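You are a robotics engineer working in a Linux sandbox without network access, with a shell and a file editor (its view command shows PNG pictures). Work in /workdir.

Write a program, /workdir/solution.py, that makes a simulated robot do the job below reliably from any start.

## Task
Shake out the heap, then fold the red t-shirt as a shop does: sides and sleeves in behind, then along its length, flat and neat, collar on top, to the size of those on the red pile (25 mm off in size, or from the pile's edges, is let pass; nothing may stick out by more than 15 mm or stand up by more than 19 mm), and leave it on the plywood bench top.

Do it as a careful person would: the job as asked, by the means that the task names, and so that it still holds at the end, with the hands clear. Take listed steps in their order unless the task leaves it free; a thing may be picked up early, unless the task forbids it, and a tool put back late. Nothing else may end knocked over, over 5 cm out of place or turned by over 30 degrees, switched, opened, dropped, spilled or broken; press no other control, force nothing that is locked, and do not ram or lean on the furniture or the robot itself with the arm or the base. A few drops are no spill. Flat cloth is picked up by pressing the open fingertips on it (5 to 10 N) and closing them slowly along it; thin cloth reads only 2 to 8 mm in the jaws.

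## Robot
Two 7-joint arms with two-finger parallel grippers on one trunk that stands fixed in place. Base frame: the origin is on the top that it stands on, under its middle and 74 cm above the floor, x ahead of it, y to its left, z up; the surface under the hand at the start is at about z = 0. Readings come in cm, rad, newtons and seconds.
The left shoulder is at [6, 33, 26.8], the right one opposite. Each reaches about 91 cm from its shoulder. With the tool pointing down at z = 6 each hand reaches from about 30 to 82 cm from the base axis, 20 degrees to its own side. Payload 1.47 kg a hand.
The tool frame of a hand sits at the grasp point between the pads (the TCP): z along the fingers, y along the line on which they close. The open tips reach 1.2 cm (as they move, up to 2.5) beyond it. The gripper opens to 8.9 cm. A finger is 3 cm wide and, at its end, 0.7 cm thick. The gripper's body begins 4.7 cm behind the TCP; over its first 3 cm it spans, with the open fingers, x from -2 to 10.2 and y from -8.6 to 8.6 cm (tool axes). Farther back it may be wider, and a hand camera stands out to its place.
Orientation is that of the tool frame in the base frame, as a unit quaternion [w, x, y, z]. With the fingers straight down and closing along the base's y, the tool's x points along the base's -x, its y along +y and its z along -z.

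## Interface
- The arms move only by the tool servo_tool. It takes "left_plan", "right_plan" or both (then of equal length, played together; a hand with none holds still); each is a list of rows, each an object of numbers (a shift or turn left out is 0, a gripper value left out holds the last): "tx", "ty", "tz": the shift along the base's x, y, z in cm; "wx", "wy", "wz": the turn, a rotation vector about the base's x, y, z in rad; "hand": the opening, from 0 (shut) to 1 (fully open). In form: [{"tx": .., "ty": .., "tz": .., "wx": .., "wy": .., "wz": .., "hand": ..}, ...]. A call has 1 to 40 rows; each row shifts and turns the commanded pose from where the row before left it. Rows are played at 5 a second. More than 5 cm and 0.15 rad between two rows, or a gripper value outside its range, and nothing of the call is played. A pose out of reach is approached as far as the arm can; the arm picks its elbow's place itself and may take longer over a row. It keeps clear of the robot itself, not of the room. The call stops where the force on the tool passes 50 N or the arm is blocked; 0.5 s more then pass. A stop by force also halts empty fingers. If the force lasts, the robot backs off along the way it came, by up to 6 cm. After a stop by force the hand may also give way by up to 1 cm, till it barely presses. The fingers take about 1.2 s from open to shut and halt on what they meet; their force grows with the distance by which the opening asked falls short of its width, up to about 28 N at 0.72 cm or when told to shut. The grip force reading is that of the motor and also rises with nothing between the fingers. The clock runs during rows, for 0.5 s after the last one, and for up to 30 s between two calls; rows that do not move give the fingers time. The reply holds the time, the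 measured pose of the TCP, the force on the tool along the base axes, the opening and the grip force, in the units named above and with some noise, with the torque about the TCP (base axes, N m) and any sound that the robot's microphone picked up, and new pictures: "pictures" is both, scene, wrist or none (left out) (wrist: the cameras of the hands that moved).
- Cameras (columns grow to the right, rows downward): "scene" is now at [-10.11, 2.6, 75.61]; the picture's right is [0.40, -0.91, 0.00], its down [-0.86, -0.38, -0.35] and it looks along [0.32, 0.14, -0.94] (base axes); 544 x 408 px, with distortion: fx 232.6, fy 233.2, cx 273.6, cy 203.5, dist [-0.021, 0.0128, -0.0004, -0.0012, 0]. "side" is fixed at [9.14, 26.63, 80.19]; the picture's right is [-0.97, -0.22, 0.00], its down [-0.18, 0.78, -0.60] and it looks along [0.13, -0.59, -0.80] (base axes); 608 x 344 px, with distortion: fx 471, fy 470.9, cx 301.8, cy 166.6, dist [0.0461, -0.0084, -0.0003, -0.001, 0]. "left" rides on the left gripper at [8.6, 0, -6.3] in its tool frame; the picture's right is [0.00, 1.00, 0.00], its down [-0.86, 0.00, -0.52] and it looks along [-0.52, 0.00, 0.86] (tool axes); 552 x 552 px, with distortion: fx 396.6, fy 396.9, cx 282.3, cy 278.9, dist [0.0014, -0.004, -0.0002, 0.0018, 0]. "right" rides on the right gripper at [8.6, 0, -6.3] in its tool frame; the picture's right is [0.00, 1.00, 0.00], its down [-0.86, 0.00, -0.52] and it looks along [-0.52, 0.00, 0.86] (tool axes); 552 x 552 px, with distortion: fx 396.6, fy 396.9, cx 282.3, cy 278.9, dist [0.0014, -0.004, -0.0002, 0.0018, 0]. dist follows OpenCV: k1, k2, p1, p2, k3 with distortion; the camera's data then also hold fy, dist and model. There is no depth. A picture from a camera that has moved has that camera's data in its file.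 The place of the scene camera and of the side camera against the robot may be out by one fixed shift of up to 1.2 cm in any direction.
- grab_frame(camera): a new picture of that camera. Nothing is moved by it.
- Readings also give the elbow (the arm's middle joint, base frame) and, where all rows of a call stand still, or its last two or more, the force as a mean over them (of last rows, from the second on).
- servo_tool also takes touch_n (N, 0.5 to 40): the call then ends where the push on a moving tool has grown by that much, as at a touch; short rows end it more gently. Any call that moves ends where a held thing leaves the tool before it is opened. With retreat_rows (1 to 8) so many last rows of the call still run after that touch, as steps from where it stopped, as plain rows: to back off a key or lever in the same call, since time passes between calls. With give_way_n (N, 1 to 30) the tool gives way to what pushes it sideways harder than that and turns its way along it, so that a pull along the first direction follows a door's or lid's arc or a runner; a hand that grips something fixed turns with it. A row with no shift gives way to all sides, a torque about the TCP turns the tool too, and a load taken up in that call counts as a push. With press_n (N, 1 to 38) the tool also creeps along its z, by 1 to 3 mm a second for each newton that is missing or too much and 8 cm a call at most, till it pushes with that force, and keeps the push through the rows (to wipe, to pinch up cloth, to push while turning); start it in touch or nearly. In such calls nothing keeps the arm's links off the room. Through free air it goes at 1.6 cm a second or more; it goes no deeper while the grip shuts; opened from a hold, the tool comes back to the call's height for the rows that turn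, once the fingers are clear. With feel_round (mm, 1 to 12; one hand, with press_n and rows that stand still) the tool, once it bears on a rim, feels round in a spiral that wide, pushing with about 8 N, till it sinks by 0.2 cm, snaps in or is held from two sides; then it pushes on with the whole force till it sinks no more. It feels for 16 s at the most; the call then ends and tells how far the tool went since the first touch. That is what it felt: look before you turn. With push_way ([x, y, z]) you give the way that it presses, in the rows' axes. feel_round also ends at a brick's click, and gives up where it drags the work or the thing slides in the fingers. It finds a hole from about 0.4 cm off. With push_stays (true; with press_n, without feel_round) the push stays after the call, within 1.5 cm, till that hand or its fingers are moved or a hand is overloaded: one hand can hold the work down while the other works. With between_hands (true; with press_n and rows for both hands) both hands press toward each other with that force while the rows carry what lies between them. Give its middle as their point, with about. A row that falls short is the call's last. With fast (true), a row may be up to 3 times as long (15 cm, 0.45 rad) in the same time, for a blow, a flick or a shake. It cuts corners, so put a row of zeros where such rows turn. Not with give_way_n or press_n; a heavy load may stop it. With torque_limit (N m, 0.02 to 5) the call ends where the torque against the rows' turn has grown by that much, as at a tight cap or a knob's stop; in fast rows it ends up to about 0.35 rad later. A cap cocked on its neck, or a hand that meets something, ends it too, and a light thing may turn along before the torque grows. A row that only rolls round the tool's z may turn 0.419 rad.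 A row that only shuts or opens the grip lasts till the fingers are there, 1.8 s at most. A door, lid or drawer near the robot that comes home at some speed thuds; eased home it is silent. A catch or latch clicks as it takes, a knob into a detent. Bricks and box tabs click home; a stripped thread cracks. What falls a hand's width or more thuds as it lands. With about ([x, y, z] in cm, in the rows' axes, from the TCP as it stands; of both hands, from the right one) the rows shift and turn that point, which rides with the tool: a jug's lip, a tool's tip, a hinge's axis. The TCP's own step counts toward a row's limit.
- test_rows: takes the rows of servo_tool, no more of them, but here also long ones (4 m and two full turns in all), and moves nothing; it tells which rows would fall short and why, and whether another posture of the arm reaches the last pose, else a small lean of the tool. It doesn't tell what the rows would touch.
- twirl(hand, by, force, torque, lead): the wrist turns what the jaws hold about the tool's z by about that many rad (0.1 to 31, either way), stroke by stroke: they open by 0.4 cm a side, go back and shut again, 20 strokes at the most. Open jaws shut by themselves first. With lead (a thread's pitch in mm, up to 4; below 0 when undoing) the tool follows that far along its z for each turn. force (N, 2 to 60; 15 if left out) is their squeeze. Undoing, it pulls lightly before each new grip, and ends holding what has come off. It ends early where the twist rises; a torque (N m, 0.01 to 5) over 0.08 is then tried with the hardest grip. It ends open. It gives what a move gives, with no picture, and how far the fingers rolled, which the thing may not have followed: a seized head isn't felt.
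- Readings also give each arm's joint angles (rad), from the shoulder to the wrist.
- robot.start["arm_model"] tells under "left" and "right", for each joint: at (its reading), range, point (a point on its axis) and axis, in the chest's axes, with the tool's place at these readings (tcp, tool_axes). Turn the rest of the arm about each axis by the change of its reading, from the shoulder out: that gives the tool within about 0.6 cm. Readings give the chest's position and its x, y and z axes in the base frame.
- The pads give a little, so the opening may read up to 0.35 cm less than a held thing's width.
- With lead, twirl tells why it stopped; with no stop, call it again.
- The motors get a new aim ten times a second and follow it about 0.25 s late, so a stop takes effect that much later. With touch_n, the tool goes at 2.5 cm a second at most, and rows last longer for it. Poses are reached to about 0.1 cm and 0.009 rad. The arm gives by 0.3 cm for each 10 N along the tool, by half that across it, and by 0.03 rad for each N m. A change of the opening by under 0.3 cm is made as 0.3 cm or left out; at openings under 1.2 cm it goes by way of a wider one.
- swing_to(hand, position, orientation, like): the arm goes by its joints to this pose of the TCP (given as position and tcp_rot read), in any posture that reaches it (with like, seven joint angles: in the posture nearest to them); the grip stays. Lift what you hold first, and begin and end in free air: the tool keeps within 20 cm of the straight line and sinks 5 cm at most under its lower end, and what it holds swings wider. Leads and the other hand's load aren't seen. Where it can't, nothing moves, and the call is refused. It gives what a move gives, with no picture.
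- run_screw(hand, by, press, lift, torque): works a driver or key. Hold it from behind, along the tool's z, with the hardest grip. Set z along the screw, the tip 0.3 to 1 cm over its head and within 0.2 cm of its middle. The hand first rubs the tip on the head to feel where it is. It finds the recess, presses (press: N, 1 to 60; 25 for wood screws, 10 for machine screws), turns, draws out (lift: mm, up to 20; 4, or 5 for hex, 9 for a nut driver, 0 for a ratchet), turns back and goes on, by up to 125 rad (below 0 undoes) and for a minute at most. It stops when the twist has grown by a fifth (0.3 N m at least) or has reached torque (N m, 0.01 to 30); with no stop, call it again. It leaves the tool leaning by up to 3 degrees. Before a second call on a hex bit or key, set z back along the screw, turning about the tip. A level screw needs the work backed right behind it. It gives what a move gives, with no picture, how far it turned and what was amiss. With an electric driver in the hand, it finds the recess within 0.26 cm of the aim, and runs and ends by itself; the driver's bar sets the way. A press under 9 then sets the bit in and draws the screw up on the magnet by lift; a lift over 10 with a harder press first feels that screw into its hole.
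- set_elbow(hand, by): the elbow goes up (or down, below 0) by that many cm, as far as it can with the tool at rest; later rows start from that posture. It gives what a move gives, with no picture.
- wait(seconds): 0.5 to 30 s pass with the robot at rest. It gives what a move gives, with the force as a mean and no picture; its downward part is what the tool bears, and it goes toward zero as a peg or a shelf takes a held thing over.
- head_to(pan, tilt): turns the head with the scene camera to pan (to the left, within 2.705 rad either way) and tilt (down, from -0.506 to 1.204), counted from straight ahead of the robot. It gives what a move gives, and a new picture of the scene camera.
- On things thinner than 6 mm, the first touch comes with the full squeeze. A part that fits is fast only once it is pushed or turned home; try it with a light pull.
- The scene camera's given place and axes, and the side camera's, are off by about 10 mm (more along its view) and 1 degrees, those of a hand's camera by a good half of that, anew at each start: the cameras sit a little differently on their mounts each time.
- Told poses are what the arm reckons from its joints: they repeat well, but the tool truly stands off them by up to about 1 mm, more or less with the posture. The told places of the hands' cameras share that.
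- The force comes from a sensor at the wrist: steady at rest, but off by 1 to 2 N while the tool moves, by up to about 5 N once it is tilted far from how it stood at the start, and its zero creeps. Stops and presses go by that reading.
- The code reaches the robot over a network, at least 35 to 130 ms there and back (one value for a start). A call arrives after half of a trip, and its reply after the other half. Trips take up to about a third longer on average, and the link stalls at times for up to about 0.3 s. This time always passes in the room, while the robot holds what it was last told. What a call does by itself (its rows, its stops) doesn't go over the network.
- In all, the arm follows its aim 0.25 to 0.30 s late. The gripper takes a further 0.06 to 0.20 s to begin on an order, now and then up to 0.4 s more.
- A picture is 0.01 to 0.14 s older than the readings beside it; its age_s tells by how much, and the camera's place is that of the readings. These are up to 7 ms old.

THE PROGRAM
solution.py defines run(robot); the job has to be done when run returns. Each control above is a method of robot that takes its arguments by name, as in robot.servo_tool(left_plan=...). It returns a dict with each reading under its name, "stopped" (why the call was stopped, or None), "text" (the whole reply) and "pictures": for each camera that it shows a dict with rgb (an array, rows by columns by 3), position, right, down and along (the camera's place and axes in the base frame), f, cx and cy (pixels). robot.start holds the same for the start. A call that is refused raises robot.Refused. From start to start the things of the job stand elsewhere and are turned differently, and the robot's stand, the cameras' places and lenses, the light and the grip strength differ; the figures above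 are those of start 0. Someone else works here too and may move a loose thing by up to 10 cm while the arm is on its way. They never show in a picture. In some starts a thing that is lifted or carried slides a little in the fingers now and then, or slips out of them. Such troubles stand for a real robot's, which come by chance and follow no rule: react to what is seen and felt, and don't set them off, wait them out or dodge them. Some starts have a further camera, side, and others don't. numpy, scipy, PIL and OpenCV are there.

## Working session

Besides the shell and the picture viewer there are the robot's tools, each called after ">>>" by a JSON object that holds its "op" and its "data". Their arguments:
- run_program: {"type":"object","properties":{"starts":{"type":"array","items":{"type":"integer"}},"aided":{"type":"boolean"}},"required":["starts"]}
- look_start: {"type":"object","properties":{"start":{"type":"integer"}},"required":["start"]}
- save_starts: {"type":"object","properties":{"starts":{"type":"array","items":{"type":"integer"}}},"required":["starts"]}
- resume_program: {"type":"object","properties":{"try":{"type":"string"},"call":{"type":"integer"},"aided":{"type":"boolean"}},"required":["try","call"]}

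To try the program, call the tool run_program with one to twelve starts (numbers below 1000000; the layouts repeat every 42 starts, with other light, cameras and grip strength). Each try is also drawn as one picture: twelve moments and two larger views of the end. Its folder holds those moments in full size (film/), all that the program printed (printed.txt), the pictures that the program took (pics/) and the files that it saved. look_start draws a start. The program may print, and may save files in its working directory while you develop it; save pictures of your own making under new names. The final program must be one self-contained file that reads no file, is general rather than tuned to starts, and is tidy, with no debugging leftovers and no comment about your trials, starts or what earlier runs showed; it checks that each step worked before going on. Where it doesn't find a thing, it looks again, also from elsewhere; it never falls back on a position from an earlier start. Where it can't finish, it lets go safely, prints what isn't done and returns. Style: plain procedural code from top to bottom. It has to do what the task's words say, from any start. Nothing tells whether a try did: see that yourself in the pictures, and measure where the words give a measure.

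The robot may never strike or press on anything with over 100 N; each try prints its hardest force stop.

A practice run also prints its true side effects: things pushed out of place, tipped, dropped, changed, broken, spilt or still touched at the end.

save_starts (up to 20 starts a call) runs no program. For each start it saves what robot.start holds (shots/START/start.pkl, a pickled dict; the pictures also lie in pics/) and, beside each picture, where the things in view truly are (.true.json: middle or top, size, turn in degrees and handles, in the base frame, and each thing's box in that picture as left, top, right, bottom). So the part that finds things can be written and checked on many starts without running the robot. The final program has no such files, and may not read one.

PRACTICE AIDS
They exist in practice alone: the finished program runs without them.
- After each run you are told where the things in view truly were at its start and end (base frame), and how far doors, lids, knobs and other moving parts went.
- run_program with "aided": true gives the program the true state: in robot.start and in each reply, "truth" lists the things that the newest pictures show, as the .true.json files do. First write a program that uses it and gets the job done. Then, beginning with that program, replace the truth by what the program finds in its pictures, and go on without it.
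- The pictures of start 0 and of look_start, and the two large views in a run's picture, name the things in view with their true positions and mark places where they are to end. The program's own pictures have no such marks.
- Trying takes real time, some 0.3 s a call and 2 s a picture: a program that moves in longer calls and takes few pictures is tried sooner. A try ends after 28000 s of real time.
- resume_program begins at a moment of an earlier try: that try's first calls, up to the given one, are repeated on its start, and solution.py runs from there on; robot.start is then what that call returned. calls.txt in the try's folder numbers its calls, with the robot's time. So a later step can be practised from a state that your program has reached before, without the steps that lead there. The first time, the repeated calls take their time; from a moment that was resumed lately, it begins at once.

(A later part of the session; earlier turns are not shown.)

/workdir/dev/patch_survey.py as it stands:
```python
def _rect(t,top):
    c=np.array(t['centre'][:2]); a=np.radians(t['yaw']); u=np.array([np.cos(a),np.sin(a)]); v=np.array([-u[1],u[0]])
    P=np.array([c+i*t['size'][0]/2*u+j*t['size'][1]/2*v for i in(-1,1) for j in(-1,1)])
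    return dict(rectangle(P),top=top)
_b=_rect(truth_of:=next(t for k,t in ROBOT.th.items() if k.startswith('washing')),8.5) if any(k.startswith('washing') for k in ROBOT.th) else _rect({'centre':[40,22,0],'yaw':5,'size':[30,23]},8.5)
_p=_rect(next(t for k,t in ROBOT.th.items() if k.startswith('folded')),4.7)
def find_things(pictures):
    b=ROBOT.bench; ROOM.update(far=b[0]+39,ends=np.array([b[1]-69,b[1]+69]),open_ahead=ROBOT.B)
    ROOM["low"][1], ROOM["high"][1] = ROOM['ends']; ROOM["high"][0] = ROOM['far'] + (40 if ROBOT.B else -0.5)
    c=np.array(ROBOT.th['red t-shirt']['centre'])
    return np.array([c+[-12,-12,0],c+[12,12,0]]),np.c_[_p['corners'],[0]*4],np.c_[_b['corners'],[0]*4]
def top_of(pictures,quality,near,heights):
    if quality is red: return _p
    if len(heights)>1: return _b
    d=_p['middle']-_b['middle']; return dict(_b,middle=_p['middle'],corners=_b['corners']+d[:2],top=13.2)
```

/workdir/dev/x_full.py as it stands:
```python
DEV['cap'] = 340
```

```bash
cd /workdir; wc -l dev/p/* dev/x_full.py dev/patch_full.py; cat dev/p/0_head* dev/p/1_arms*
```

```text
   52 dev/p/0_head.py
  279 dev/p/1_arms.py
  123 dev/p/2_eyes.py
  199 dev/p/3_survey.py
  232 dev/p/4_shirt.py
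  386 dev/p/5_cloth.py
   72 dev/p/6_main.py
    1 dev/x_full.py
   87 dev/patch_full.py
 1431 total
"""Shake out the red t-shirt and fold it to the size of the shirts on the red pile.

Lengths are in cm, places in the base frame.
"""
from itertools import product

import cv2
import numpy as np
from scipy.spatial.transform import Rotation

HANDS = ("left", "right")
SIDE = {"left": 1, "right": -1}
OTHER = {"left": "right", "right": "left"}
UP = np.array([0.0, 0.0, 1.0])
FULL_OPENING = 8.88
LENGTH = 68.7    # of the t-shirt
NEAREST = 22.0   # how close to the trunk the hands can hold it up
TAPER = 2.0      # how much narrower the hem's half is folded, so that it stays hidden
PATIENCE = 900   # seconds after which the work is not begun anew

NOW = {}    # the robot's latest readings
ROOM = {}   # what is known of the bench and the things on it


class Mishap(Exception):
    """A step did not work; the text says how."""


def unit(v):
    return v / (np.linalg.norm(v, axis=-1, keepdims=True) + 1e-9)


def dot(a, b):
    return (a * b).sum(-1)


def over(v):
    return np.maximum(v, 0.0)


def angle(a, b):
    return np.degrees(np.arccos(np.clip(dot(unit(np.asarray(a, float)), unit(np.asarray(b, float))), -1, 1)))


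def between(value, limits, margin):
    """The value nearest to the given one that keeps a margin from both limits, or else their middle."""
    return float(np.clip(value, min(limits[0] + margin, np.mean(limits)), max(limits[1] - margin, np.mean(limits))))


def at_height(p, z):
    return np.array([p[0], p[1], z], float)


# ---------------------------------------------------------------- choosing poses

def tool_axes(yaw, tilt, roll):
    """The fingers lean by tilt toward the heading yaw; at roll 0 the camera is on that side."""
    angles = np.stack(np.broadcast_arrays(yaw, 180.0 - tilt, roll + 180.0), -1).reshape(-1, 3)
    return Rotation.from_euler("ZYZ", angles, degrees=True).as_matrix()


AXES = np.concatenate([tool_axes(np.arange(0, 360, 10), 0, 0),
                       tool_axes(*np.meshgrid(np.arange(0, 360, 15), np.r_[20, 13:105:13], np.arange(0, 360, 30)))])
CAMERA_SIDE, JAW_LINE, FINGERS = AXES[:, :, 0], AXES[:, :, 1], AXES[:, :, 2]
HAND_BALLS = np.array([[0, 0, -24.6], [0, 0, -18], [0, 0, -12], [-6, 0, -11], [10, 0, -8], [0, 4, -6], [0, -4, -6], [0, 0, -0.5]])
BALL_RADII = np.array([7.0, 7.5, 9.5, 7.5, 6.5, 6.0, 5.5, 5.0, 5.0, 3.0, 3.5, 3.0, 3.0, 1.5])


def shoulder_of(hand):
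    return np.array([6.0, 33.0 * SIDE[hand], 26.8])


def arm_balls(hand, elbow, wrist, p, R):
    """The middles of balls that cover an arm, from the shoulder to the fingers."""
    upper = [shoulder_of(hand) + t * (elbow - shoulder_of(hand)) for t in (0.3, 0.65, 1)]
    lower = [elbow + t * (wrist - elbow) for t in (0.35, 0.7, 1)]
    return np.concatenate([np.stack(upper + lower, -2), p[..., None, :] + HAND_BALLS @ np.swapaxes(R, -1, -2)], -2)


def into_walls(balls):
    radii = BALL_RADII[:, None]
    return (over(ROOM["low"] + radii - balls) + over(balls + radii - ROOM["high"])).max((-1, -2))


def into_things(balls):
    return sum(over(BALL_RADII - np.linalg.norm(over(low - balls) + over(balls - high), axis=-1))[..., 3:].max(-1)
               for low, high in ROOM["boxes"].values())


def into_each_other(balls, others):
    squares = dot(balls, balls)[..., None] - 2 * balls @ np.swapaxes(others, -1, -2) + dot(others, others)[..., None, :]
    gaps = np.sqrt(over(squares)) - BALL_RADII[:, None] - BALL_RADII
    return over(2.0 - gaps.min((-1, -2)))


def posture(hand, p, R):
    """For tool poses, with the elbow up: the arm's balls, the span from shoulder to wrist and the joint angles."""
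    upper_arm, forearm = 29.77, 35.12
    along = R[..., 2]
    reach = p - 24.65 * along - shoulder_of(hand)
    fore, offset = unit(p - shoulder_of(hand)) - 0.5 * UP, 0.0
    for _ in range(8):
        offset = unit(offset + 2.0 * unit(fore - dot(fore, along)[..., None] * along))
        wrist = reach - 7.6 * offset
        span = np.linalg.norm(wrist, axis=-1)
        out = unit(wrist * [1, 1, 0])
        s = np.clip(span, 8.0, upper_arm + forearm - 0.04)
        rise = np.arcsin(wrist[..., 2] / span) + np.arccos((upper_arm ** 2 + s * s - forearm ** 2) / (2 * upper_arm * s))
        pitch = rise - np.arccos((s * s - upper_arm ** 2 - forearm ** 2) / (2 * upper_arm * forearm)) - 0.2225
        fore = np.cos(pitch)[..., None] * out + np.sin(pitch)[..., None] * UP
    elbow = upper_arm * (np.cos(rise)[..., None] * out + np.sin(rise)[..., None] * UP)
    hinge, across = np.cross(along, offset), np.cross(out, UP)
    sense = -SIDE[hand]
    joints = np.stack([sense * np.arctan2(out[..., 1], out[..., 0]), 1.3935 - rise, 0 * rise, rise - pitch + 0.1775,
                       sense * np.arctan2(dot(np.cross(across, hinge), fore), dot(across, hinge)),
                       np.arccos(np.clip(dot(fore, along), -1, 1)),
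                       sense * np.arctan2(dot(np.cross(offset, R[..., 0]), along), dot(offset, R[..., 0]))], -1)
    return arm_balls(hand, shoulder_of(hand) + elbow, shoulder_of(hand) + wrist, p, R), span, joints


def strain(hand, p, R):
    """How far tool poses go beyond the arm's easy range or into the room and its things; with their balls and joint angles."""
    balls, span, joints = posture(hand, p, R)
    cost = into_walls(balls) + into_things(balls) + 0.1 * over(span - 57.0) + 2 * over(span - 62.5) + over(21.0 - span)
    cost += 0.3 * over(-3.0 - balls[..., 2, 0]) + 0.2 * over(24.0 - np.linalg.norm((balls[..., 5, :] - shoulder_of(hand))[..., :2], axis=-1))
    cost += 10 * (over(abs(joints[..., [0, 4, 6]]) - [2.2, 2.0, 2.5]).sum(-1) + over(abs(joints[..., 5] - 1.45) - 0.9))
    return cost, balls, joints


def options_at(hand, point, dislike, offset, count):
    """The best poses that bring the tool's point offset to point. dislike rates each of AXES, in degrees."""
    allowed = dislike < dislike.min() + 90
    R = AXES[allowed]
    p = np.asarray(point, float) - R @ np.asarray(offset, float)
    cost, balls, joints = strain(hand, p, R)
    cost = dislike[allowed] + 25 * cost + 3 * abs(joints[:, 6])
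    best = np.argsort(cost)[:count]
    return {"p": p[best], "R": R[best], "cost": cost[best], "balls": balls[best], "joints": joints[best]}


def easiest_way(hand, stations, others, effort):
    """Which of the options to take at each station, for little strain and little joint travel, clear of the other arm."""
    before, total, links = posture(hand, *pose(hand))[2][None], np.zeros(1), []
    before[0, 6] = NOW[hand + "_joint angles"][6]
    for station, other in zip(stations, others):
        joints = station["joints"]
        costs = total + effort * (dot(joints, joints)[:, None] - 2 * joints @ before.T + dot(before, before))
        links.append(costs.argmin(1))
        before, total = joints, costs.min(1) + station["cost"] + (0 if other is None else 25 * into_each_other(station["balls"], other))
    picks = [total.argmin()]
    for link in links[:0:-1]:
        picks.insert(0, link[picks[0]])
    return picks


def choose_poses(ways, dislikes, offset=(0, 0, 0), effort=3.0):
    """Legs that lead a point of each tool through the points of its way. dislikes holds, by hand, a rating for each point."""
    stations = {hand: [options_at(hand, *at, offset, 300) for at in zip(ways[hand], dislikes[hand])] for hand in ways}
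    count = len(next(iter(ways.values())))
    balls = {hand: [None if hand in ways else posture(hand, *pose(hand))[0]] * count for hand in HANDS}
    legs = [{} for _ in range(count)]
    for hand in (list(ways) * 2)[:2 * len(ways) - 1]:
        for k, pick in enumerate(easiest_way(hand, stations[hand], balls[OTHER[hand]], effort)):
            legs[k][hand], balls[hand][k] = (stations[hand][k]["p"][pick], stations[hand][k]["R"][pick]), stations[hand][k]["balls"][pick]
    return legs


def choose_pose(hand, point, dislike, offset=(0, 0, 0)):
    station = options_at(hand, point, dislike, offset, 100)
    pick = easiest_way(hand, [station], [None], 3.0)[0]
    return station["p"][pick], station["R"][pick]


def off_line(directions, line):
    return 90 - abs(90 - angle(directions, line))


def easy_pose(hand, point):
    """A pose with the fingers as far down as is easy and the camera on the side away from the shoulder."""
    out = unit((np.asarray(point) - shoulder_of(hand)) * [1, 1, 0])
    return choose_pose(hand, point, 0.5 * angle(FINGERS, -UP) + off_line(JAW_LINE, np.cross(out, UP)))


def rest_pose(hand):
    return easy_pose(hand, (43.0, 31.0 * SIDE[hand], 34.0))


# ---------------------------------------------------------------- moving

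DETOURS = np.array([[0, 0, 0], [6, 0, 0], [13, 0, 0], [-7, 0, 0], [0, 0, 10], [4, 10, 0], [4, -10, 0]], float)


def call(robot, control, **arguments):
    try:
        NOW.update(getattr(robot, control)(**arguments))
    except robot.Refused as refusal:
        raise Mishap(f"{control} was refused: {refusal}")


def pose(hand):
    w, x, y, z = NOW[hand + "_tcp_rot"]
    return np.array(NOW[hand + "_position"], float), Rotation.from_quat([x, y, z, w]).as_matrix()


def shifted(hand, by):
    p, R = pose(hand)
    return p + by, R


def holds(hand):
    return 0.1 < NOW[hand + "_grip_width"] < 2.5 and NOW[hand + "_grasp_force"] > 0.8


def turn_about(axis, angles):
    K = np.cross(np.eye(3), axis)
    return np.eye(3) + np.sin(angles)[..., None, None] * K + (1 - np.cos(angles))[..., None, None] * (K @ K)


def chain(hand, joints):
    """For rows of joint angles: the tool's pose, and a point on each joint's axis and that axis."""
    model = ROOM["arms"][hand]
    R, t = np.eye(3), np.zeros((len(joints), 3)) + NOW["chest position"]
    points, axes = [], []
    for point, axis, change in zip(np.array(model["point"]), unit(np.array(model["axis"])), (joints - model["at"]).T):
        points.append(t + R @ point)
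        R = R @ turn_about(axis, change)
        axes.append(R @ axis)
        t = points[-1] - R @ point
    return t + R @ np.array(model["tcp"]), R @ np.transpose(model["tool_axes"]), np.stack(points, 1), np.stack(axes, 1)


def rehearse(hand, joints, p, R):
    """Follow paths as the arm's servo does. Gives, along each, the joint angles, the balls and the shortfall."""
    joints = np.tile(joints, (len(p), 1))
    low, high = np.transpose(ROOM["arms"][hand]["range"])
    trace = []
    for k in range(p.shape[1]):
        for _ in range(2):
            tcp, axes_now, points, axes = chain(hand, joints)
            error = np.c_[p[:, k] - tcp, 15 * np.cross(axes_now, R[:, k], axis=1).sum(-1)]
            J = np.concatenate([np.cross(axes, tcp[:, None] - points), 30 * axes], -1)
            step = J @ np.linalg.solve(J.swapaxes(1, 2) @ J + np.eye(6), error[..., None])
            joints = np.clip(joints + np.clip(step[..., 0], -0.4, 0.4), low + 0.1, high - 0.03)
        trace.append((joints, arm_balls(hand, points[:, 3], points[:, 5], p[:, k], R[:, k]), np.linalg.norm(error, axis=1)))
    return [np.stack(item, 1) for item in zip(*trace)]


def route(start, goal, detour, long_way, n):
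    """n + 1 poses from start to goal, bent aside by detour, the tool rolling the short or the long way round."""
    t = np.linspace(0, 1, n + 1)
    p = start[0] + np.outer(t, goal[0] - start[0]) + np.outer(4 * t * (1 - t), detour)
    fingers = start[1][:, 2], goal[1][:, 2]
    leaning = turn_about(unit(np.cross(*fingers)), t * np.radians(angle(*fingers))) @ start[1]
    rest = leaning[-1].T @ goal[1]
    roll = np.arctan2(rest[1, 0], rest[0, 0])
    return p, leaning @ turn_about(UP, t * (roll - long_way * np.copysign(2 * np.pi, roll)))


def row_count(way, step):
    p, R = way
    turn = np.sqrt(((R[1:] - R[:-1]) ** 2).sum((1, 2)) / 2).max() * (len(p) - 1)
    return int(np.ceil(max(np.linalg.norm(np.diff(p, axis=0), axis=1).max() * (len(p) - 1) / step, turn / 0.33, 0.01) - 1e-6))


def plan_leg(at, joints, leg):
    """The rows of one leg for both hands. at and joints, the state before it, are brought up to date."""
    goal = {hand: leg.get(hand, at[hand]) for hand in HANDS}
    ways, traces, costs = {}, {}, {}
    for hand in HANDS:
        free = hand in leg and "step" not in leg
        rolls = (0, 1) if dot(at[hand][1][:, 0], goal[hand][1][:, 0]) < 0.5 else (0,)
        ways[hand] = [(detour, long_way) for detour in DETOURS[:None if free else 1] for long_way in rolls]
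    n = 1 + max(row_count(route(at[hand], goal[hand], *ways[hand][-1], 12), 7.0) for hand in HANDS)
    for hand in HANDS:
        p, R = map(np.array, zip(*[route(at[hand], goal[hand], *way, n) for way in ways[hand]]))
        traces[hand] = _, balls, short = rehearse(hand, joints[hand], p[:, 1:], R[:, 1:])
        trouble = 3 * into_walls(balls) + into_things(balls) + over(short - 1.0) + 0.3 * over(-6.0 - balls[..., 2, 0])
        costs[hand] = trouble.sum(1) + [0.06 * np.linalg.norm(detour) + long_way for detour, long_way in ways[hand]]
    clash = into_each_other(traces["left"][1][:, None], traces["right"][1][None]).sum(-1)
    total = costs["left"][:, None] + costs["right"] + clash
    best = dict(zip(HANDS, np.unravel_index(total.argmin(), total.shape)))
    n = max([leg.get("rows", 1)] + [row_count(route(at[hand], goal[hand], *ways[hand][best[hand]], 12), leg.get("step", 9.0)) for hand in HANDS])
    rows = {}
    for hand in HANDS:
        depth = into_walls(traces[hand][1][best[hand]])
        log_plan(hand, depth, traces[hand][2][best[hand]], traces[hand][1][best[hand]], clash[best['left'], best['right']], ways[hand][best[hand]])  # DEV
        if depth.max() > max(3.0, depth[0] + 0.5):
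            raise Mishap(f"the {hand} arm has no room")
        p, R = route(at[hand], goal[hand], *ways[hand][best[hand]], n)
        steps = np.c_[np.diff(p, axis=0), Rotation.from_matrix(R[1:] @ R[:-1].swapaxes(1, 2)).as_rotvec()]
        rows[hand] = [dict(zip(("tx", "ty", "tz", "wx", "wy", "wz"), step)) for step in steps.tolist()]
        if hand in leg.get("open", {}):
            rows[hand][0]["hand"] = float(leg["open"][hand] / FULL_OPENING)
        at[hand], joints[hand] = goal[hand], traces[hand][0][best[hand], -1]
    return rows


def swing(robot, hand, p, R):
    """Swing an arm to a pose, into the posture with the elbow up and the wrist unwound."""
    x, y, z, w = Rotation.from_matrix(R).as_quat().tolist()
    call(robot, "swing_to", hand=hand, position=p.tolist(), orientation=[w, x, y, z], like=posture(hand, p, R)[2].tolist())


def move(robot, *legs, pictures="none", **options):
    """Play legs one after the other and return the new pictures.

    A leg holds a pose under each moving hand's name. It may hold "open" (the opening, by hand), "rows" (their least
    number) and "step" (cm a row; such a leg is kept straight).
    """
    for hand in HANDS:
        if abs(NOW[hand + "_joint angles"][2]) > 1.1 and pose(hand)[0][2] > 20 and not holds(hand):
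            swing(robot, hand, *pose(hand))
        sag = posture(hand, *pose(hand))[0][2] - NOW[hand + "_elbow"]
        if np.linalg.norm(sag) > 11.0 and sag[2] > 1.5:
            call(robot, "set_elbow", hand=hand, by=float(sag[2]))
    at = {hand: pose(hand) for hand in HANDS}
    joints = {hand: np.array(NOW[hand + "_joint angles"]) for hand in HANDS}
    plans = {hand: [] for hand in HANDS if any(hand in leg or hand in leg.get("open", {}) for leg in legs)}
    for leg in legs:
        rows = plan_leg(at, joints, leg)
        for hand in plans:
            plans[hand] += rows[hand]
    count = max(map(len, plans.values()))
    for first in range(0, count, 40):
        part = {hand + "_plan": rows[first:first + 40] for hand, rows in plans.items()}
        fast = any(np.linalg.norm([row["tx"], row["ty"], row["tz"]]) > 4.99
                   or np.linalg.norm([row["wx"], row["wy"], row["wz"]]) > 0.149 for rows in part.values() for row in rows)
        call(robot, "servo_tool", **part, **options, fast=fast, pictures=pictures if first + 40 >= count else "none")
        if NOW["stopped"] and not ("touch_n" in options and "as much as was asked" in NOW["stopped"]):
            raise Mishap("a move " + NOW["stopped"].split(";")[0])
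    return {name: dict(picture, name=name, readings=dict(NOW, pictures=None)) for name, picture in NOW["pictures"].items()}
```

```bash
cd /workdir; cat dev/p/5_cloth* dev/p/6_main*
```

```text
# ---------------------------------------------------------------- handling cloth

TIPS = np.array([0.0, 0.0, 2.4])   # where the fingers end, in the tool frame
AHEAD, LEFT = np.eye(3)[:2]
ALONG, SQUARE, KEPT = 1.0, 1j, -1j   # how the jaws close, against the line between the hands; KEPT is square without a twist


def tips(hand):
    p, R = pose(hand)
    return p + R @ TIPS


def lead(keys, step):
    """Legs of one row each that lead the fingertips of both hands through keys, step apart at the most.

    A key holds a point by hand. It may hold "jaws" (ALONG, SQUARE or KEPT), "lean" (of the fingers), "step" and "pause".
    """
    ways, dislikes, pauses = {hand: [tips(hand)] for hand in HANDS}, {hand: [] for hand in HANDS}, []
    for key in keys:
        count = int(max(np.linalg.norm(key[hand] - ways[hand][-1]) for hand in HANDS) / key.get("step", step)) + 1
        for hand in HANDS:
            ways[hand] += list(np.linspace(ways[hand][-1], key[hand], count + 1)[1:])
        lines = flat(np.subtract(ways["left"], ways["right"]))
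        for hand, line in product(HANDS, lines[-count:]):
            rating = (0.6 if "lean" in key else 0.3) * angle(FINGERS, solid(key.get("lean", 0j), -1.0)) + 40 * over(-CAMERA_SIDE[:, 2])
            if key.get("jaws") == KEPT:
                rating += angle(JAW_LINE, solid(1j * line * np.sign((flat(pose(hand)[1][:, 1]) / lines[0]).imag)))
            elif key.get("jaws"):
                rating += 0.8 * off_line(JAW_LINE, solid(key["jaws"] * line))
            dislikes[hand].append(rating)
        pauses += [False] * (count - 1) + [key.get("pause", False)]
    legs = choose_poses({hand: ways[hand][1:] for hand in HANDS}, dislikes, TIPS, 120.0)
    return [dict(leg, step=14.0, pause=pause) for leg, pause in zip(legs, pauses)]


def level(span, place, height, line=1j, **more):
    """A key with both hands level, span apart; line is the direction from the right hand to the left."""
    return dict({hand: solid(place + 0.5 * SIDE[hand] * span * line, height) for hand in HANDS}, **more)


def release(away=0j):
    """Legs that open both hands and draw them off the cloth, first in the direction away, and then uncross the arms."""
    low = [hand for hand in HANDS if tips(hand)[2] < 15]
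    legs = [dict({hand: shifted(hand, solid(1.7 * away)) for hand in low}, open=dict.fromkeys(HANDS, 3.5), rows=3, step=4.0),
            dict({hand: shifted(hand, solid(3.0 * away, 4.0) - 2 * pose(hand)[1][:, 2]) for hand in low}, step=4.0)]
    for hand in low:
        if SIDE[hand] * tips(hand)[1] < -12:
            legs.append({hand: easy_pose(hand, (tips(hand)[0] - 2.0, 5.0 * SIDE[hand], 20.0)), OTHER[hand]: shifted(OTHER[hand], 18 * UP)})
    return legs


def look_down(robot, near, first=()):
    """Two pictures from above of the bench round near. The legs first are played beforehand."""
    eyes, dislikes = {}, {}
    for hand in HANDS:
        y = SIDE[hand] * np.clip(SIDE[hand] * near.imag + 16.0, 5.0, 52.0)
        eyes[hand] = [np.array([np.clip(near.real - 1.5, 34.0, 42.0), y, 68.0])]
        gaze = np.array([near.real, 0.8 * y + 0.2 * near.imag, 0.0]) - eyes[hand][0]
        dislikes[hand] = [6 * angle(GAZE, gaze) + 1.2 * angle(CAMERA_SIDE * [1, 1, 0], AHEAD)]
    return list(move(robot, *first, *choose_poses(eyes, dislikes, LENS), pictures="wrist").values())


def look_at(robot, hand, eye, target, first=()):
    """One hand's picture from eye of the bench round target. The legs first are played beforehand."""
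    other = next((leg[OTHER[hand]] for leg in first[::-1] if OTHER[hand] in leg), pose(OTHER[hand]))
    station = options_at(hand, eye, 2 * angle(GAZE, solid(target) - eye) + 0.3 * off_line(JAW_LINE, LEFT), LENS, 300)
    pick = easiest_way(hand, [station], [posture(OTHER[hand], *other)[0]], 3.0)[0]
    return [move(robot, *first, {hand: (station["p"][pick], station["R"][pick])}, pictures="wrist")[hand]]


def find_shirt(robot, near, away=0j):
    """Let go of the shirt and look at it, round near at first and then from elsewhere, until most of its rim is seen."""
    pictures, shirt = look_down(robot, near, release(away)), None
    for place in (28 + 1j * ROOM["middle"], 45 + 1j * (ROOM["middle"] + 30), 45 + 1j * (ROOM["middle"] - 30), None):
        shirt = shirt_in(pictures)
        if place is None or shirt and shirt["seen"] > 0.8:
            break
        pictures += look_down(robot, shirt["places"].mean() if shirt and len(pictures) == 2 else place)
    if not shirt:
        raise Mishap("the shirt was not seen")
    ROOM["shirt"] = shirt["places"]
    return shirt


def pinch_poses(grips, cameras=0j):
    """Poses for grips, and how awkward they are. grips gives, by hand, a place and the direction in which the jaws close.

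    cameras is the side on which the hands' cameras should be, if that matters.
    """
    upright = 0.6 * angle(FINGERS, -UP) + 2000 * abs(JAW_LINE[:, 2]) + 200 * over(-0.3 - CAMERA_SIDE[:, 2]) + 150 * over(-CAMERA_SIDE @ solid(cameras))
    ways = {hand: [solid(place, 0.7)] for hand, (place, _) in grips.items()}
    dislikes = {hand: [upright + 1.5 * off_line(JAW_LINE, solid(jaws))] for hand, (_, jaws) in grips.items()}
    poses = {hand: (p + 1.5 * np.clip(4 * R[2, 0], -1, 1) * R[:, 0], R) for hand, (p, R) in choose_poses(ways, dislikes, TIPS)[0].items()}
    costs, balls, _ = zip(*[strain(hand, *poses[hand]) for hand in grips])
    skew = sum(off_line(poses[hand][1][:, 1], solid(jaws)) + 0.3 * angle(poses[hand][1][:, 2], -UP) for hand, (_, jaws) in grips.items())
    return poses, sum(costs) + 0.03 * skew + (into_each_other(*balls) if len(grips) == 2 else 0)


def pinch(robot, grips, opening=4.5, cameras=0j, clear=6.0):
    """Pick up cloth from the bench. The hands come in clear above it."""
    poses = pinch_poses(grips, cameras)[0]
    move(robot, dict({hand: (p + clear * UP, R) for hand, (p, R) in poses.items()}, open=dict.fromkeys(grips, opening)),
         dict({hand: (p + 2.5 * UP, R) for hand, (p, R) in poses.items()}, step=4.0), dict(poses, step=2.0))
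    if any(np.linalg.norm(pose(hand)[0] - p) > 1.5 for hand, (p, _) in poses.items()):
        raise Mishap("a hand did not get down to the shirt")
    closing = [{"open": dict.fromkeys(grips, width)} for width in (0.0, 0.8, 0.0)]   # the second closing firms the grip
    move(robot, {"rows": 2}, *closing, {}, press_n=7.0, push_way=[0, 0, -1])
    if not all(map(holds, grips)):
        raise Mishap("the fingers did not catch the shirt")


def across_corner(tip, inward):
    return tip + 2.8 * inward, 1j * inward


def take_trailing(robot, hand, eye, target, first, grip_on):
    """Play the legs first, look from eye at the part of the shirt that trails on the bench, and pinch it where grip_on says."""
    for _ in range(3):
        shirt, first = shirt_in(look_at(robot, hand, eye, target, first)), []
        if not shirt:
            eye, target = eye + 8 * UP, 0.6 * target + 0.4 * flat(tips(OTHER[hand]))
            continue
        try:
            pinch(robot, {hand: grip_on(shirt)})
            log_grip(hand)  # DEV
            return
        except Mishap as mishap:
            print("Trying again:", mishap)
            first = [{"open": {hand: 3.5}, "rows": 3}, {hand: shifted(hand, 9 * UP), "step": 4.5}]
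    raise Mishap("the shirt's end was not caught")


def jerks(span, place, height, jaws=None):
    """Keys that shake the hanging shirt."""
    return [level(span - by, place, height - drop, jaws=jaws, step=14.0) for by, drop in ((7, 10), (2, 0)) * 2]


def draw_taut(robot, span, most, place, height, jaws=None):
    """Raise the shirt in both hands, span apart at first, and draw it taut. Gives the length of the held edge."""
    move(robot, *lead([level(span, place, height, jaws=jaws), level(span + 16, place, height, jaws=jaws, step=99.0)], 8.0)[:-1])
    apart = {hand: shifted(hand, min(19.5, (most - span) / 2) * SIDE[hand] * LEFT) for hand in HANDS}
    move(robot, dict(apart, step=0.5), touch_n=2.5)
    log('  length', round(np.linalg.norm(tips("left") - tips("right")), 1))  # DEV
    return np.linalg.norm(tips("left") - tips("right"))


def carry(robot, keys, step):
    """Lead the shirt through keys; at each pause and at the end, check that both hands still hold it."""
    legs = lead(keys, step)
    ends = [k + 1 for k, leg in enumerate(legs) if leg["pause"] or leg is legs[-1]]
    for first, end in zip([0] + ends, ends):
        move(robot, *legs[first:end], pictures=DEV.get('pics', 'none'))
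        if not all(map(holds, HANDS)):
            raise Mishap("the shirt slipped out of a hand")


def laying(span, y, depth, jaws=None):
    """Keys that swing the shirt, which hangs by depth from both hands, toward the robot, and then lay it away from there."""
    end, height = ROOM["lay_end"], depth + 3.0
    stops = [(42.5, height, True), (NEAREST, height, False), (end - 4.0, 5.0, False), (end, 1.7, False)]
    return [level(span, x + 1j * y, z, jaws=jaws, pause=pause) for x, z, pause in stops]


def put_down(robot):
    """Bring down whatever hangs from the hands, so that it can be let go."""
    if any(holds(hand) and tips(hand)[2] > 25 for hand in HANDS):
        place = {hand: 40.0 + 1j * (ROOM["middle"] + 20.0 * SIDE[hand]) for hand in HANDS}
        move(robot, *lead([{hand: solid(place[hand], 14.0 if holds(hand) else 40.0) for hand in HANDS}], 8.0))


# ---------------------------------------------------------------- shaking out

def pick_up(robot, shirt, headings):
    """Take a part of the shirt that sticks out far toward one of the headings and that a hand gets at easily. Gives that hand."""
    choices = []
    for heading in np.radians(headings):
        tip, inward = corner_of(shirt, np.exp(1j * heading))
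        bulk = (abs(shirt["places"] - tip) < 7.0).sum() / 16 + sum(over(40 - 6 * abs(tip - missed)) for missed in ROOM["missed"])
        for hand in HANDS:
            point = solid(tip + 3.0 * inward, 3.0)
            cost = strain(hand, *easy_pose(hand, point))[0] + 0.2 * over(25 - point[0])
            choices.append((bulk + 10 * cost + 0.2 * np.linalg.norm(point - shoulder_of(hand)), hand, tip, inward))
    _, hand, tip, inward = min(choices, key=lambda choice: choice[0])
    ROOM["missed"].append(tip)
    pinch(robot, {hand: across_corner(tip, inward)}, 6.0, clear=10.0)
    ROOM["missed"].clear()
    log_grip(hand)  # DEV
    return hand


def take_lowest(robot, holder):
    """Let the shirt hang from one hand, trail its lowest end onto the bench and take that with the other hand.

    Gives about how much cloth there is between the hands.
    """
    hand, side = OTHER[holder], SIDE[holder]
    start = (25.0 if ROOM["open_ahead"] else 27.0) + 1j * between(-17.0 * side, ROOM["free"], 16.0)
    end = min(56.0, ROOM["lay_end"] - 1.5) + 1j * between(start.imag + 42.0 * side, ROOM["free"], 6.0)
    travel = end - start
    way = [solid(0.5 * (flat(tips(holder)) + start), max(45.0, tips(holder)[2]))] + [solid(start, z) for z in (88.0, 81.0, 86.0, 82.0)]
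    way += [solid(start + 0.7 * travel, 82.0 - 0.62 * abs(travel)), solid(end, 81.0 - abs(travel))]
    aside = solid(45.0 + 1j * (start.imag - 34.0 * side), 40.0)
    first = [{"open": {hand: 3.5}, "rows": 3 if holds(hand) else 1}] + lead([{holder: point, hand: aside} for point in way], 8.0)
    near = start + 10 * travel / abs(travel)
    take_trailing(robot, hand, solid(near + 8.0 - 9j * side, 54.0), near + 4.0, first, lambda shirt: across_corner(*corner_of(shirt, -travel)))
    return abs(end - flat(tips(hand))) + tips(holder)[2]


def shake(robot, holder):
    """Get the hanging shirt into the hands by two ends that are far apart, shake it and lay it down. Gives how it lies then."""
    y = between(0.0, ROOM["free"], 38.0)
    span = draw_taut(robot, np.clip(take_lowest(robot, holder) - 16.0, 43.0, 60.0), 80.0, 42.5 + 1j * y, 58.0)
    carry(robot, jerks(span, 42.5 + 1j * y, 58.0) + laying(span - 1.5, y, 46.0), 7.0)
    return find_shirt(robot, ROOM["lay_end"] - 24.0 + 1j * y)


def shoulder_grips(shirt, cut):
    """Grips on both shoulders, or None if the hands cannot get at them."""
    holder, choices = ROOM["collar"], []
    for side, mark in product((1, -1), (65.4 - 14.2j, 62.3 - 20.5j)):
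        marks = {holder: 65.4 + 14.2j * side, OTHER[holder]: mark.real + 1j * side * mark.imag}
        grips = {}
        for hand in HANDS:
            tip, inward = edge_at(shirt, cut["origin"] + cut["turn"] * marks[hand])
            grips[hand] = tip + 2.2 * inward, 1j * inward
        cost = pinch_poses(grips)[1] + 0.2 * over(2.0 - (grips["left"][0] - grips["right"][0]).imag)
        choices.append((cost + 0.15 * (abs(mark.imag) - 14.2) * np.sign(0.85 - cut["shoulders"][-side]), grips))
    log('  shoulders', [round(float(c[0]), 1) for c in choices])  # DEV
    cost, grips = min(choices, key=lambda choice: choice[0])
    return grips if cost < 9.0 else None


def shake_out(robot):
    """Shake the shirt out until it lies with its shoulders open and within reach. Gives the grips on them."""
    shirt, cut = find_shirt(robot, ROOM["shirt"].mean()), None
    for attempt in range(3):
        if cut:   # out of reach: it is turned round by the corner of its hem
            holder = HANDS[int(cut["turn"].imag < 0)]
            pinch(robot, {holder: across_corner(*corner_of(shirt, 1.0 - 2j * SIDE[holder]))})
        elif attempt:
            holder = pick_up(robot, shirt, range(140, 221, 20))
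        else:
            holder = OTHER[pick_up(robot, shirt, range(0, 360, 20))]
            take_lowest(robot, OTHER[holder])
        shirt = shake(robot, holder)
        cut = read_cut(shirt)
        grips = cut and shoulder_grips(shirt, cut)
        if grips:
            return grips
        if NOW['clock'] > DEV.get('cap', 9999): break  # DEV
    raise Mishap("the shoulders were not found")


# ---------------------------------------------------------------- spreading

def hem_grip(shirt, side):
    """A grip on the trailing hem, a little way in from its corner on one side."""
    corner = corner_of(shirt, -1.0 + 0.8j * side)[0]
    ring = shirt["rim"][abs(abs(shirt["rim"] - corner) - 7.5) < 1.0]
    tip, inward = edge_at(shirt, min(ring, key=lambda place: side * place.imag, default=corner))
    log('  hem', np.round([corner, tip, inward], 1))  # DEV
    return tip + 2.1 * inward, 1j * inward


def look_at_spread(robot):
    held = flat(tips(ROOM["collar"]))
    return read_spread(find_shirt(robot, ROOM["lay_end"] - 24.0 + 1j * ROOM["middle"]), held)


def spread(robot, grips):
    """Shake the shirt by its shoulders, change one hand to the hem, and lay the shirt across the bench."""
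    holder = ROOM["collar"]
    hand, side = OTHER[holder], SIDE[holder]
    y = between(-12.0 * side, ROOM["free"], 27.0) + 12.0 * side   # where the holder's side of the shirt hangs
    pinch(robot, grips)
    span = np.linalg.norm(tips("left") - tips("right")) + 1.0
    middle = 1j * (y - 0.5 * side * span)
    keys = [level(span - 3.0, 41.0 + middle, 74.0, jaws=ALONG)] + jerks(span + 2.0, 41.0 + middle, 74.0, ALONG)
    keys += [level(span, x + middle, z, jaws=ALONG, pause=x == 41) for x, z in ((41, 74), (NEAREST, 74), (min(57.0, ROOM["lay_end"]), 38))]
    carry(robot, keys, 7.5)
    first = [{"open": {hand: 3.5}, "rows": 3}]
    take_trailing(robot, hand, solid(28.0 + 1j * (y - 12.0 * side), 42.0), 30.0 + 1j * (y + 3.0 * side), first, lambda shirt: hem_grip(shirt, side))
    place = 40.0 + 1j * ROOM["middle"]
    span = draw_taut(robot, 52.0, 64.5, place, 62.0, SQUARE)
    carry(robot, jerks(span, place, 62.0, SQUARE) + laying(span - 1.0, ROOM["middle"] - 1.5 * side, 50.0, SQUARE), 7.0)
    return look_at_spread(robot)


def lift_by_fold(robot, fold):
    """Pinch both ends of the near side's fold. Gives the span to keep, where across the bench, and keys that lift the shirt and shake it."""
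    collar = ROOM["collar"]
    across = 1j * np.exp(1j * np.angle(fold["shoulder"] - fold["hem"]))
    pinch(robot, {collar: (fold["shoulder"], across), OTHER[collar]: (fold["hem"], across)})
    span, y = abs(flat(tips("left") - tips("right"))) + 2.0, ROOM["middle"] - 1.5 * SIDE[collar]
    rising = [level(span - 1.5, 33.0 + 1j * y, 25.0, jaws=KEPT), level(span, 36.0 + 1j * y, 63.0, jaws=KEPT)]
    return span, y, rising + jerks(span + 2.0, 36.0 + 1j * y, 63.0, KEPT)


def turn_over(robot, fold):
    """Shake the spread shirt and lay it on its other face."""
    span, y, keys = lift_by_fold(robot, fold)
    carry(robot, keys + laying(span, y, 51.0, KEPT), 7.0)
    return look_at_spread(robot)


# ---------------------------------------------------------------- folding

def lay_strip(robot, fold):
    """Lift the shirt, front up, by its near fold, and lay it forth and back, so that both sides and sleeves go beneath."""
    span, y, keys = lift_by_fold(robot, fold)
    far = min(ROOM["lay_end"] - 1.0, 57.0) + 1j * y
    widths = {hand: ROOM["size"][1] + 0.1 - TAPER * (hand != ROOM["collar"]) for hand in HANDS}
    keys += [level(span, far - 22.0, 60.0, jaws=KEPT, pause=True), level(span, far - 22.0, 52.0, jaws=KEPT)]
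    for back, up in ((0.0, 1.0), (0.35, 0.75), (0.65, 0.47), (0.93, 0.12), (1.0, 0.0)):
        points = {hand: solid(far + 0.5j * SIDE[hand] * span - back * (width + 0.3), 1.7 + up * (width - 1.7)) for hand, width in widths.items()}
        keys.append(dict(points, jaws=KEPT, lean=0.6 * back, step=4.0) if back else dict(points, jaws=KEPT, step=5.0, pause=True))
    carry(robot, keys, 7.0)
    return measure(find_shirt(robot, far - 14.0, -1.0))


def fold_sides(robot, fold):
    """Turn the spread shirt until it lies ready, and fold it into a neat strip. Gives that strip."""
    for _ in range(6):
        if fold["ready"]:
            strip = lay_strip(robot, fold)
            amiss = faults(strip, LENGTH - 1.0, ROOM["size"][1] - TAPER / 2, (2.0, 2.4))
            if not amiss:
                return strip
            print("Folding the sides again:", amiss)
            log('MISHAP', amiss)  # DEV
            near = strip["middle"] + 1j * SIDE[ROOM["collar"]] * strip["along"] * (strip["width"] / 2 - 2.5)
            fold = {"shoulder": near + strip["along"] * (strip["length"] / 2 - 6.0), "hem": near - strip["along"] * (strip["length"] / 2 - 2.5)}
        if NOW['clock'] > DEV.get('cap', 9999) + 40: break  # DEV
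        fold = turn_over(robot, fold)
    raise Mishap("the sides did not fold in neatly")


def edge_grips(folded, place, near):
    """Grips on both long edges of the folded shirt, level with place; near is the hand on the robot's side."""
    outward = -1j * SIDE[ROOM["collar"]] * folded["along"] * (folded["width"] / 2 - 2.2)
    return {near: (place - outward, folded["along"]), OTHER[near]: (place + outward, folded["along"])}


def fold_length(robot, strip):
    """Lift the strip a little where it is to fold, and draw that fold on over the hem, so that the hem's half rolls in beneath."""
    along, side, length = strip["along"], SIDE[ROOM["collar"]], ROOM["size"][0] - 0.8
    fold = strip["middle"] + along * (strip["length"] / 2 - length)
    travel = side * (fold.imag - between(fold.imag - 33.0 * side, ROOM["last"], 0.0))
    back, near = max(5.0, 45.0 - travel), HANDS[int(fold.imag - side * travel / 2 > 0)]
    log('  length fold', near, np.round(fold, 1), round(travel, 1), round(back, 1))  # DEV
    pinch(robot, edge_grips(strip, fold, near), 3.6, cameras=1.0)
    line, fold = flat(tips("left") - tips("right")), flat(tips("left") + tips("right")) / 2
    stops = [(-0.65 * back, 11.0), (-back, 12.0), (travel - 33.0, 13.0), (travel - 23.0, 19.0), (travel - 19.0, 19.0), (travel - 4.0, 4.5), (travel, 2.4)]
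    carry(robot, [level(abs(line) + 1.0, fold - by * along, z, line / abs(line), jaws=KEPT, lean=0.6 * along * (z < 5)) for by, z in stops], 9.0)
    return measure(find_shirt(robot, fold - (travel - length / 2) * along, -0.6 * along))


def look_at_relief(robot, hand, folded):
    """The relief of the folded shirt, from four pictures by one hand's camera."""
    p, R = choose_pose(hand, solid(folded["middle"], 48.0), 6 * angle(GAZE, -UP) + 1.2 * off_line(JAW_LINE, solid(folded["along"])), LENS)
    shifts = solid([-6j, 5 - 3j, 3j, 5 + 6j])
    move(robot, {hand: (p + shifts[0], R), OTHER[hand]: rest_pose(OTHER[hand]), "open": {hand: 0.0}})
    return relief([move(robot, {hand: (p + shift, R)}, {}, pictures="wrist")[hand] for shift in shifts], folded)


def pat_flat(robot, folded):
    """Pat the folded shirt down wherever it stands highest, and measure it again."""
    hand = HANDS[int(folded["middle"].imag < 0)]
    for rounds_left in (3, 2, 1, 0):
        places, heights = look_at_relief(robot, hand, folded)
        usual, top = np.percentile(heights, [50, 99])
        log('  relief', np.percentile(heights, [10, 25, 50, 75, 90, 99, 100]))  # DEV
        if top < min(usual + 1.4, 3.6) or not rounds_left:
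            break
        bumps, legs = [], []
        while len(bumps) < 8 and heights.max() > min(usual + 0.8, 3.0):
            bumps.append(places[heights.argmax()])
            heights = heights * (abs(places - bumps[-1]) > 4.0)
        log('  pats', np.round(bumps))  # DEV
        for bump in sorted(bumps, key=lambda bump: np.angle((bump - folded["middle"]) / -folded["along"])):
            p, R = pinch_poses({hand: (bump, folded["along"])})[0][hand]
            legs += [{hand: (p + 5.5 * UP, R), "open": {hand: 2.5}}, {hand: (p - 0.2 * UP, R), "step": 3.0}, {}, {hand: (p + 5.5 * UP, R), "step": 6.0}]
        move(robot, *legs)
    return dict(measure(find_shirt(robot, folded["middle"])), bump=top - usual)


# ---------------------------------------------------------------- the job

def prepare(robot):
    """Look round, and make room for the shirt: the basket waits on the pile."""
    ROOM.update(arms=robot.start["arm_model"], missed=[], basket=None, low=np.array([-20.0, -60.0, -0.5]), high=np.array([66.0, 51.0, 200.0]),
                boxes={"pole": (np.array([-12.0, -4.0, 0.0]), np.array([6.0, 4.0, 80.0]))})
    for hand in sorted(HANDS, key=lambda hand: SIDE[hand] * pose(hand)[0][1]):
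        swing(robot, hand, *rest_pose(hand))
    for height in (56.0, 62.0, 50.0):
        try:
            survey(robot, height)
            break
        except Mishap as mishap:
            print("Looking again:", mishap)
            log('MISHAP', mishap)  # DEV
    else:
        raise Mishap("the things on the bench were not found")
    plan_work()
    basket, pile = ROOM["basket"], ROOM["pile"]
    if basket:
        basket["home"] = basket["foot"] = basket["middle"]
        move_basket(robot, at_height(pile["middle"], pile["top"] + 1.0))
        set_box("basket", basket["corners"] + (basket["foot"] - basket["middle"])[:2], basket["foot"][2] + basket["top"])
    del ROOM["boxes"]["shirt"]


def fold_shirt(robot):
    """Shake the shirt out and fold it, anew if need be."""
    call(robot, 'head_to', pan=np.radians(0.4 * ROOM['middle']), tilt=0.8); DEV['pics'] = 'both'  # DEV
    while True:
        try:
            put_down(robot)
            strip = fold_sides(robot, spread(robot, shake_out(robot)))
            amiss = faults(pat_flat(robot, fold_length(robot, strip)), *ROOM["size"], (2.2, 1.6))
            if amiss and DEV.get('cap'): log('MISHAP', amiss); return  # DEV
            if not amiss:
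                return
            raise Mishap(amiss)
        except Mishap as mishap:
            log('MISHAP', mishap)  # DEV
            if NOW['clock'] > DEV.get('cap', 9999): raise  # DEV
            if NOW["clock"] > PATIENCE:
                raise
            print("Starting again:", mishap)


def tidy_up(robot):
    """Let go of everything, put the basket back and take the hands away."""
    put_down(robot)
    move(robot, *release(), {hand: rest_pose(hand) for hand in HANDS})
    if ROOM["basket"]:
        ROOM["boxes"].pop("basket", None)
        set_box("shirt", solid(ROOM["shirt"]), 8.0, 1.0)
        move_basket(robot, ROOM["basket"]["home"])
        move(robot, {hand: rest_pose(hand) for hand in HANDS})


def run(robot):
    robot = Logged(robot)  # DEV
    NOW.update(robot.start)
    try:
        prepare(robot)
        fold_shirt(robot)
        print("The t-shirt is folded.")
    except Mishap as mishap:
        print("Not done: the t-shirt is not folded as asked;", mishap)
    try:
        tidy_up(robot)
    except Mishap as mishap:
        print("Not done: the bench is not left as it was;", mishap)
```

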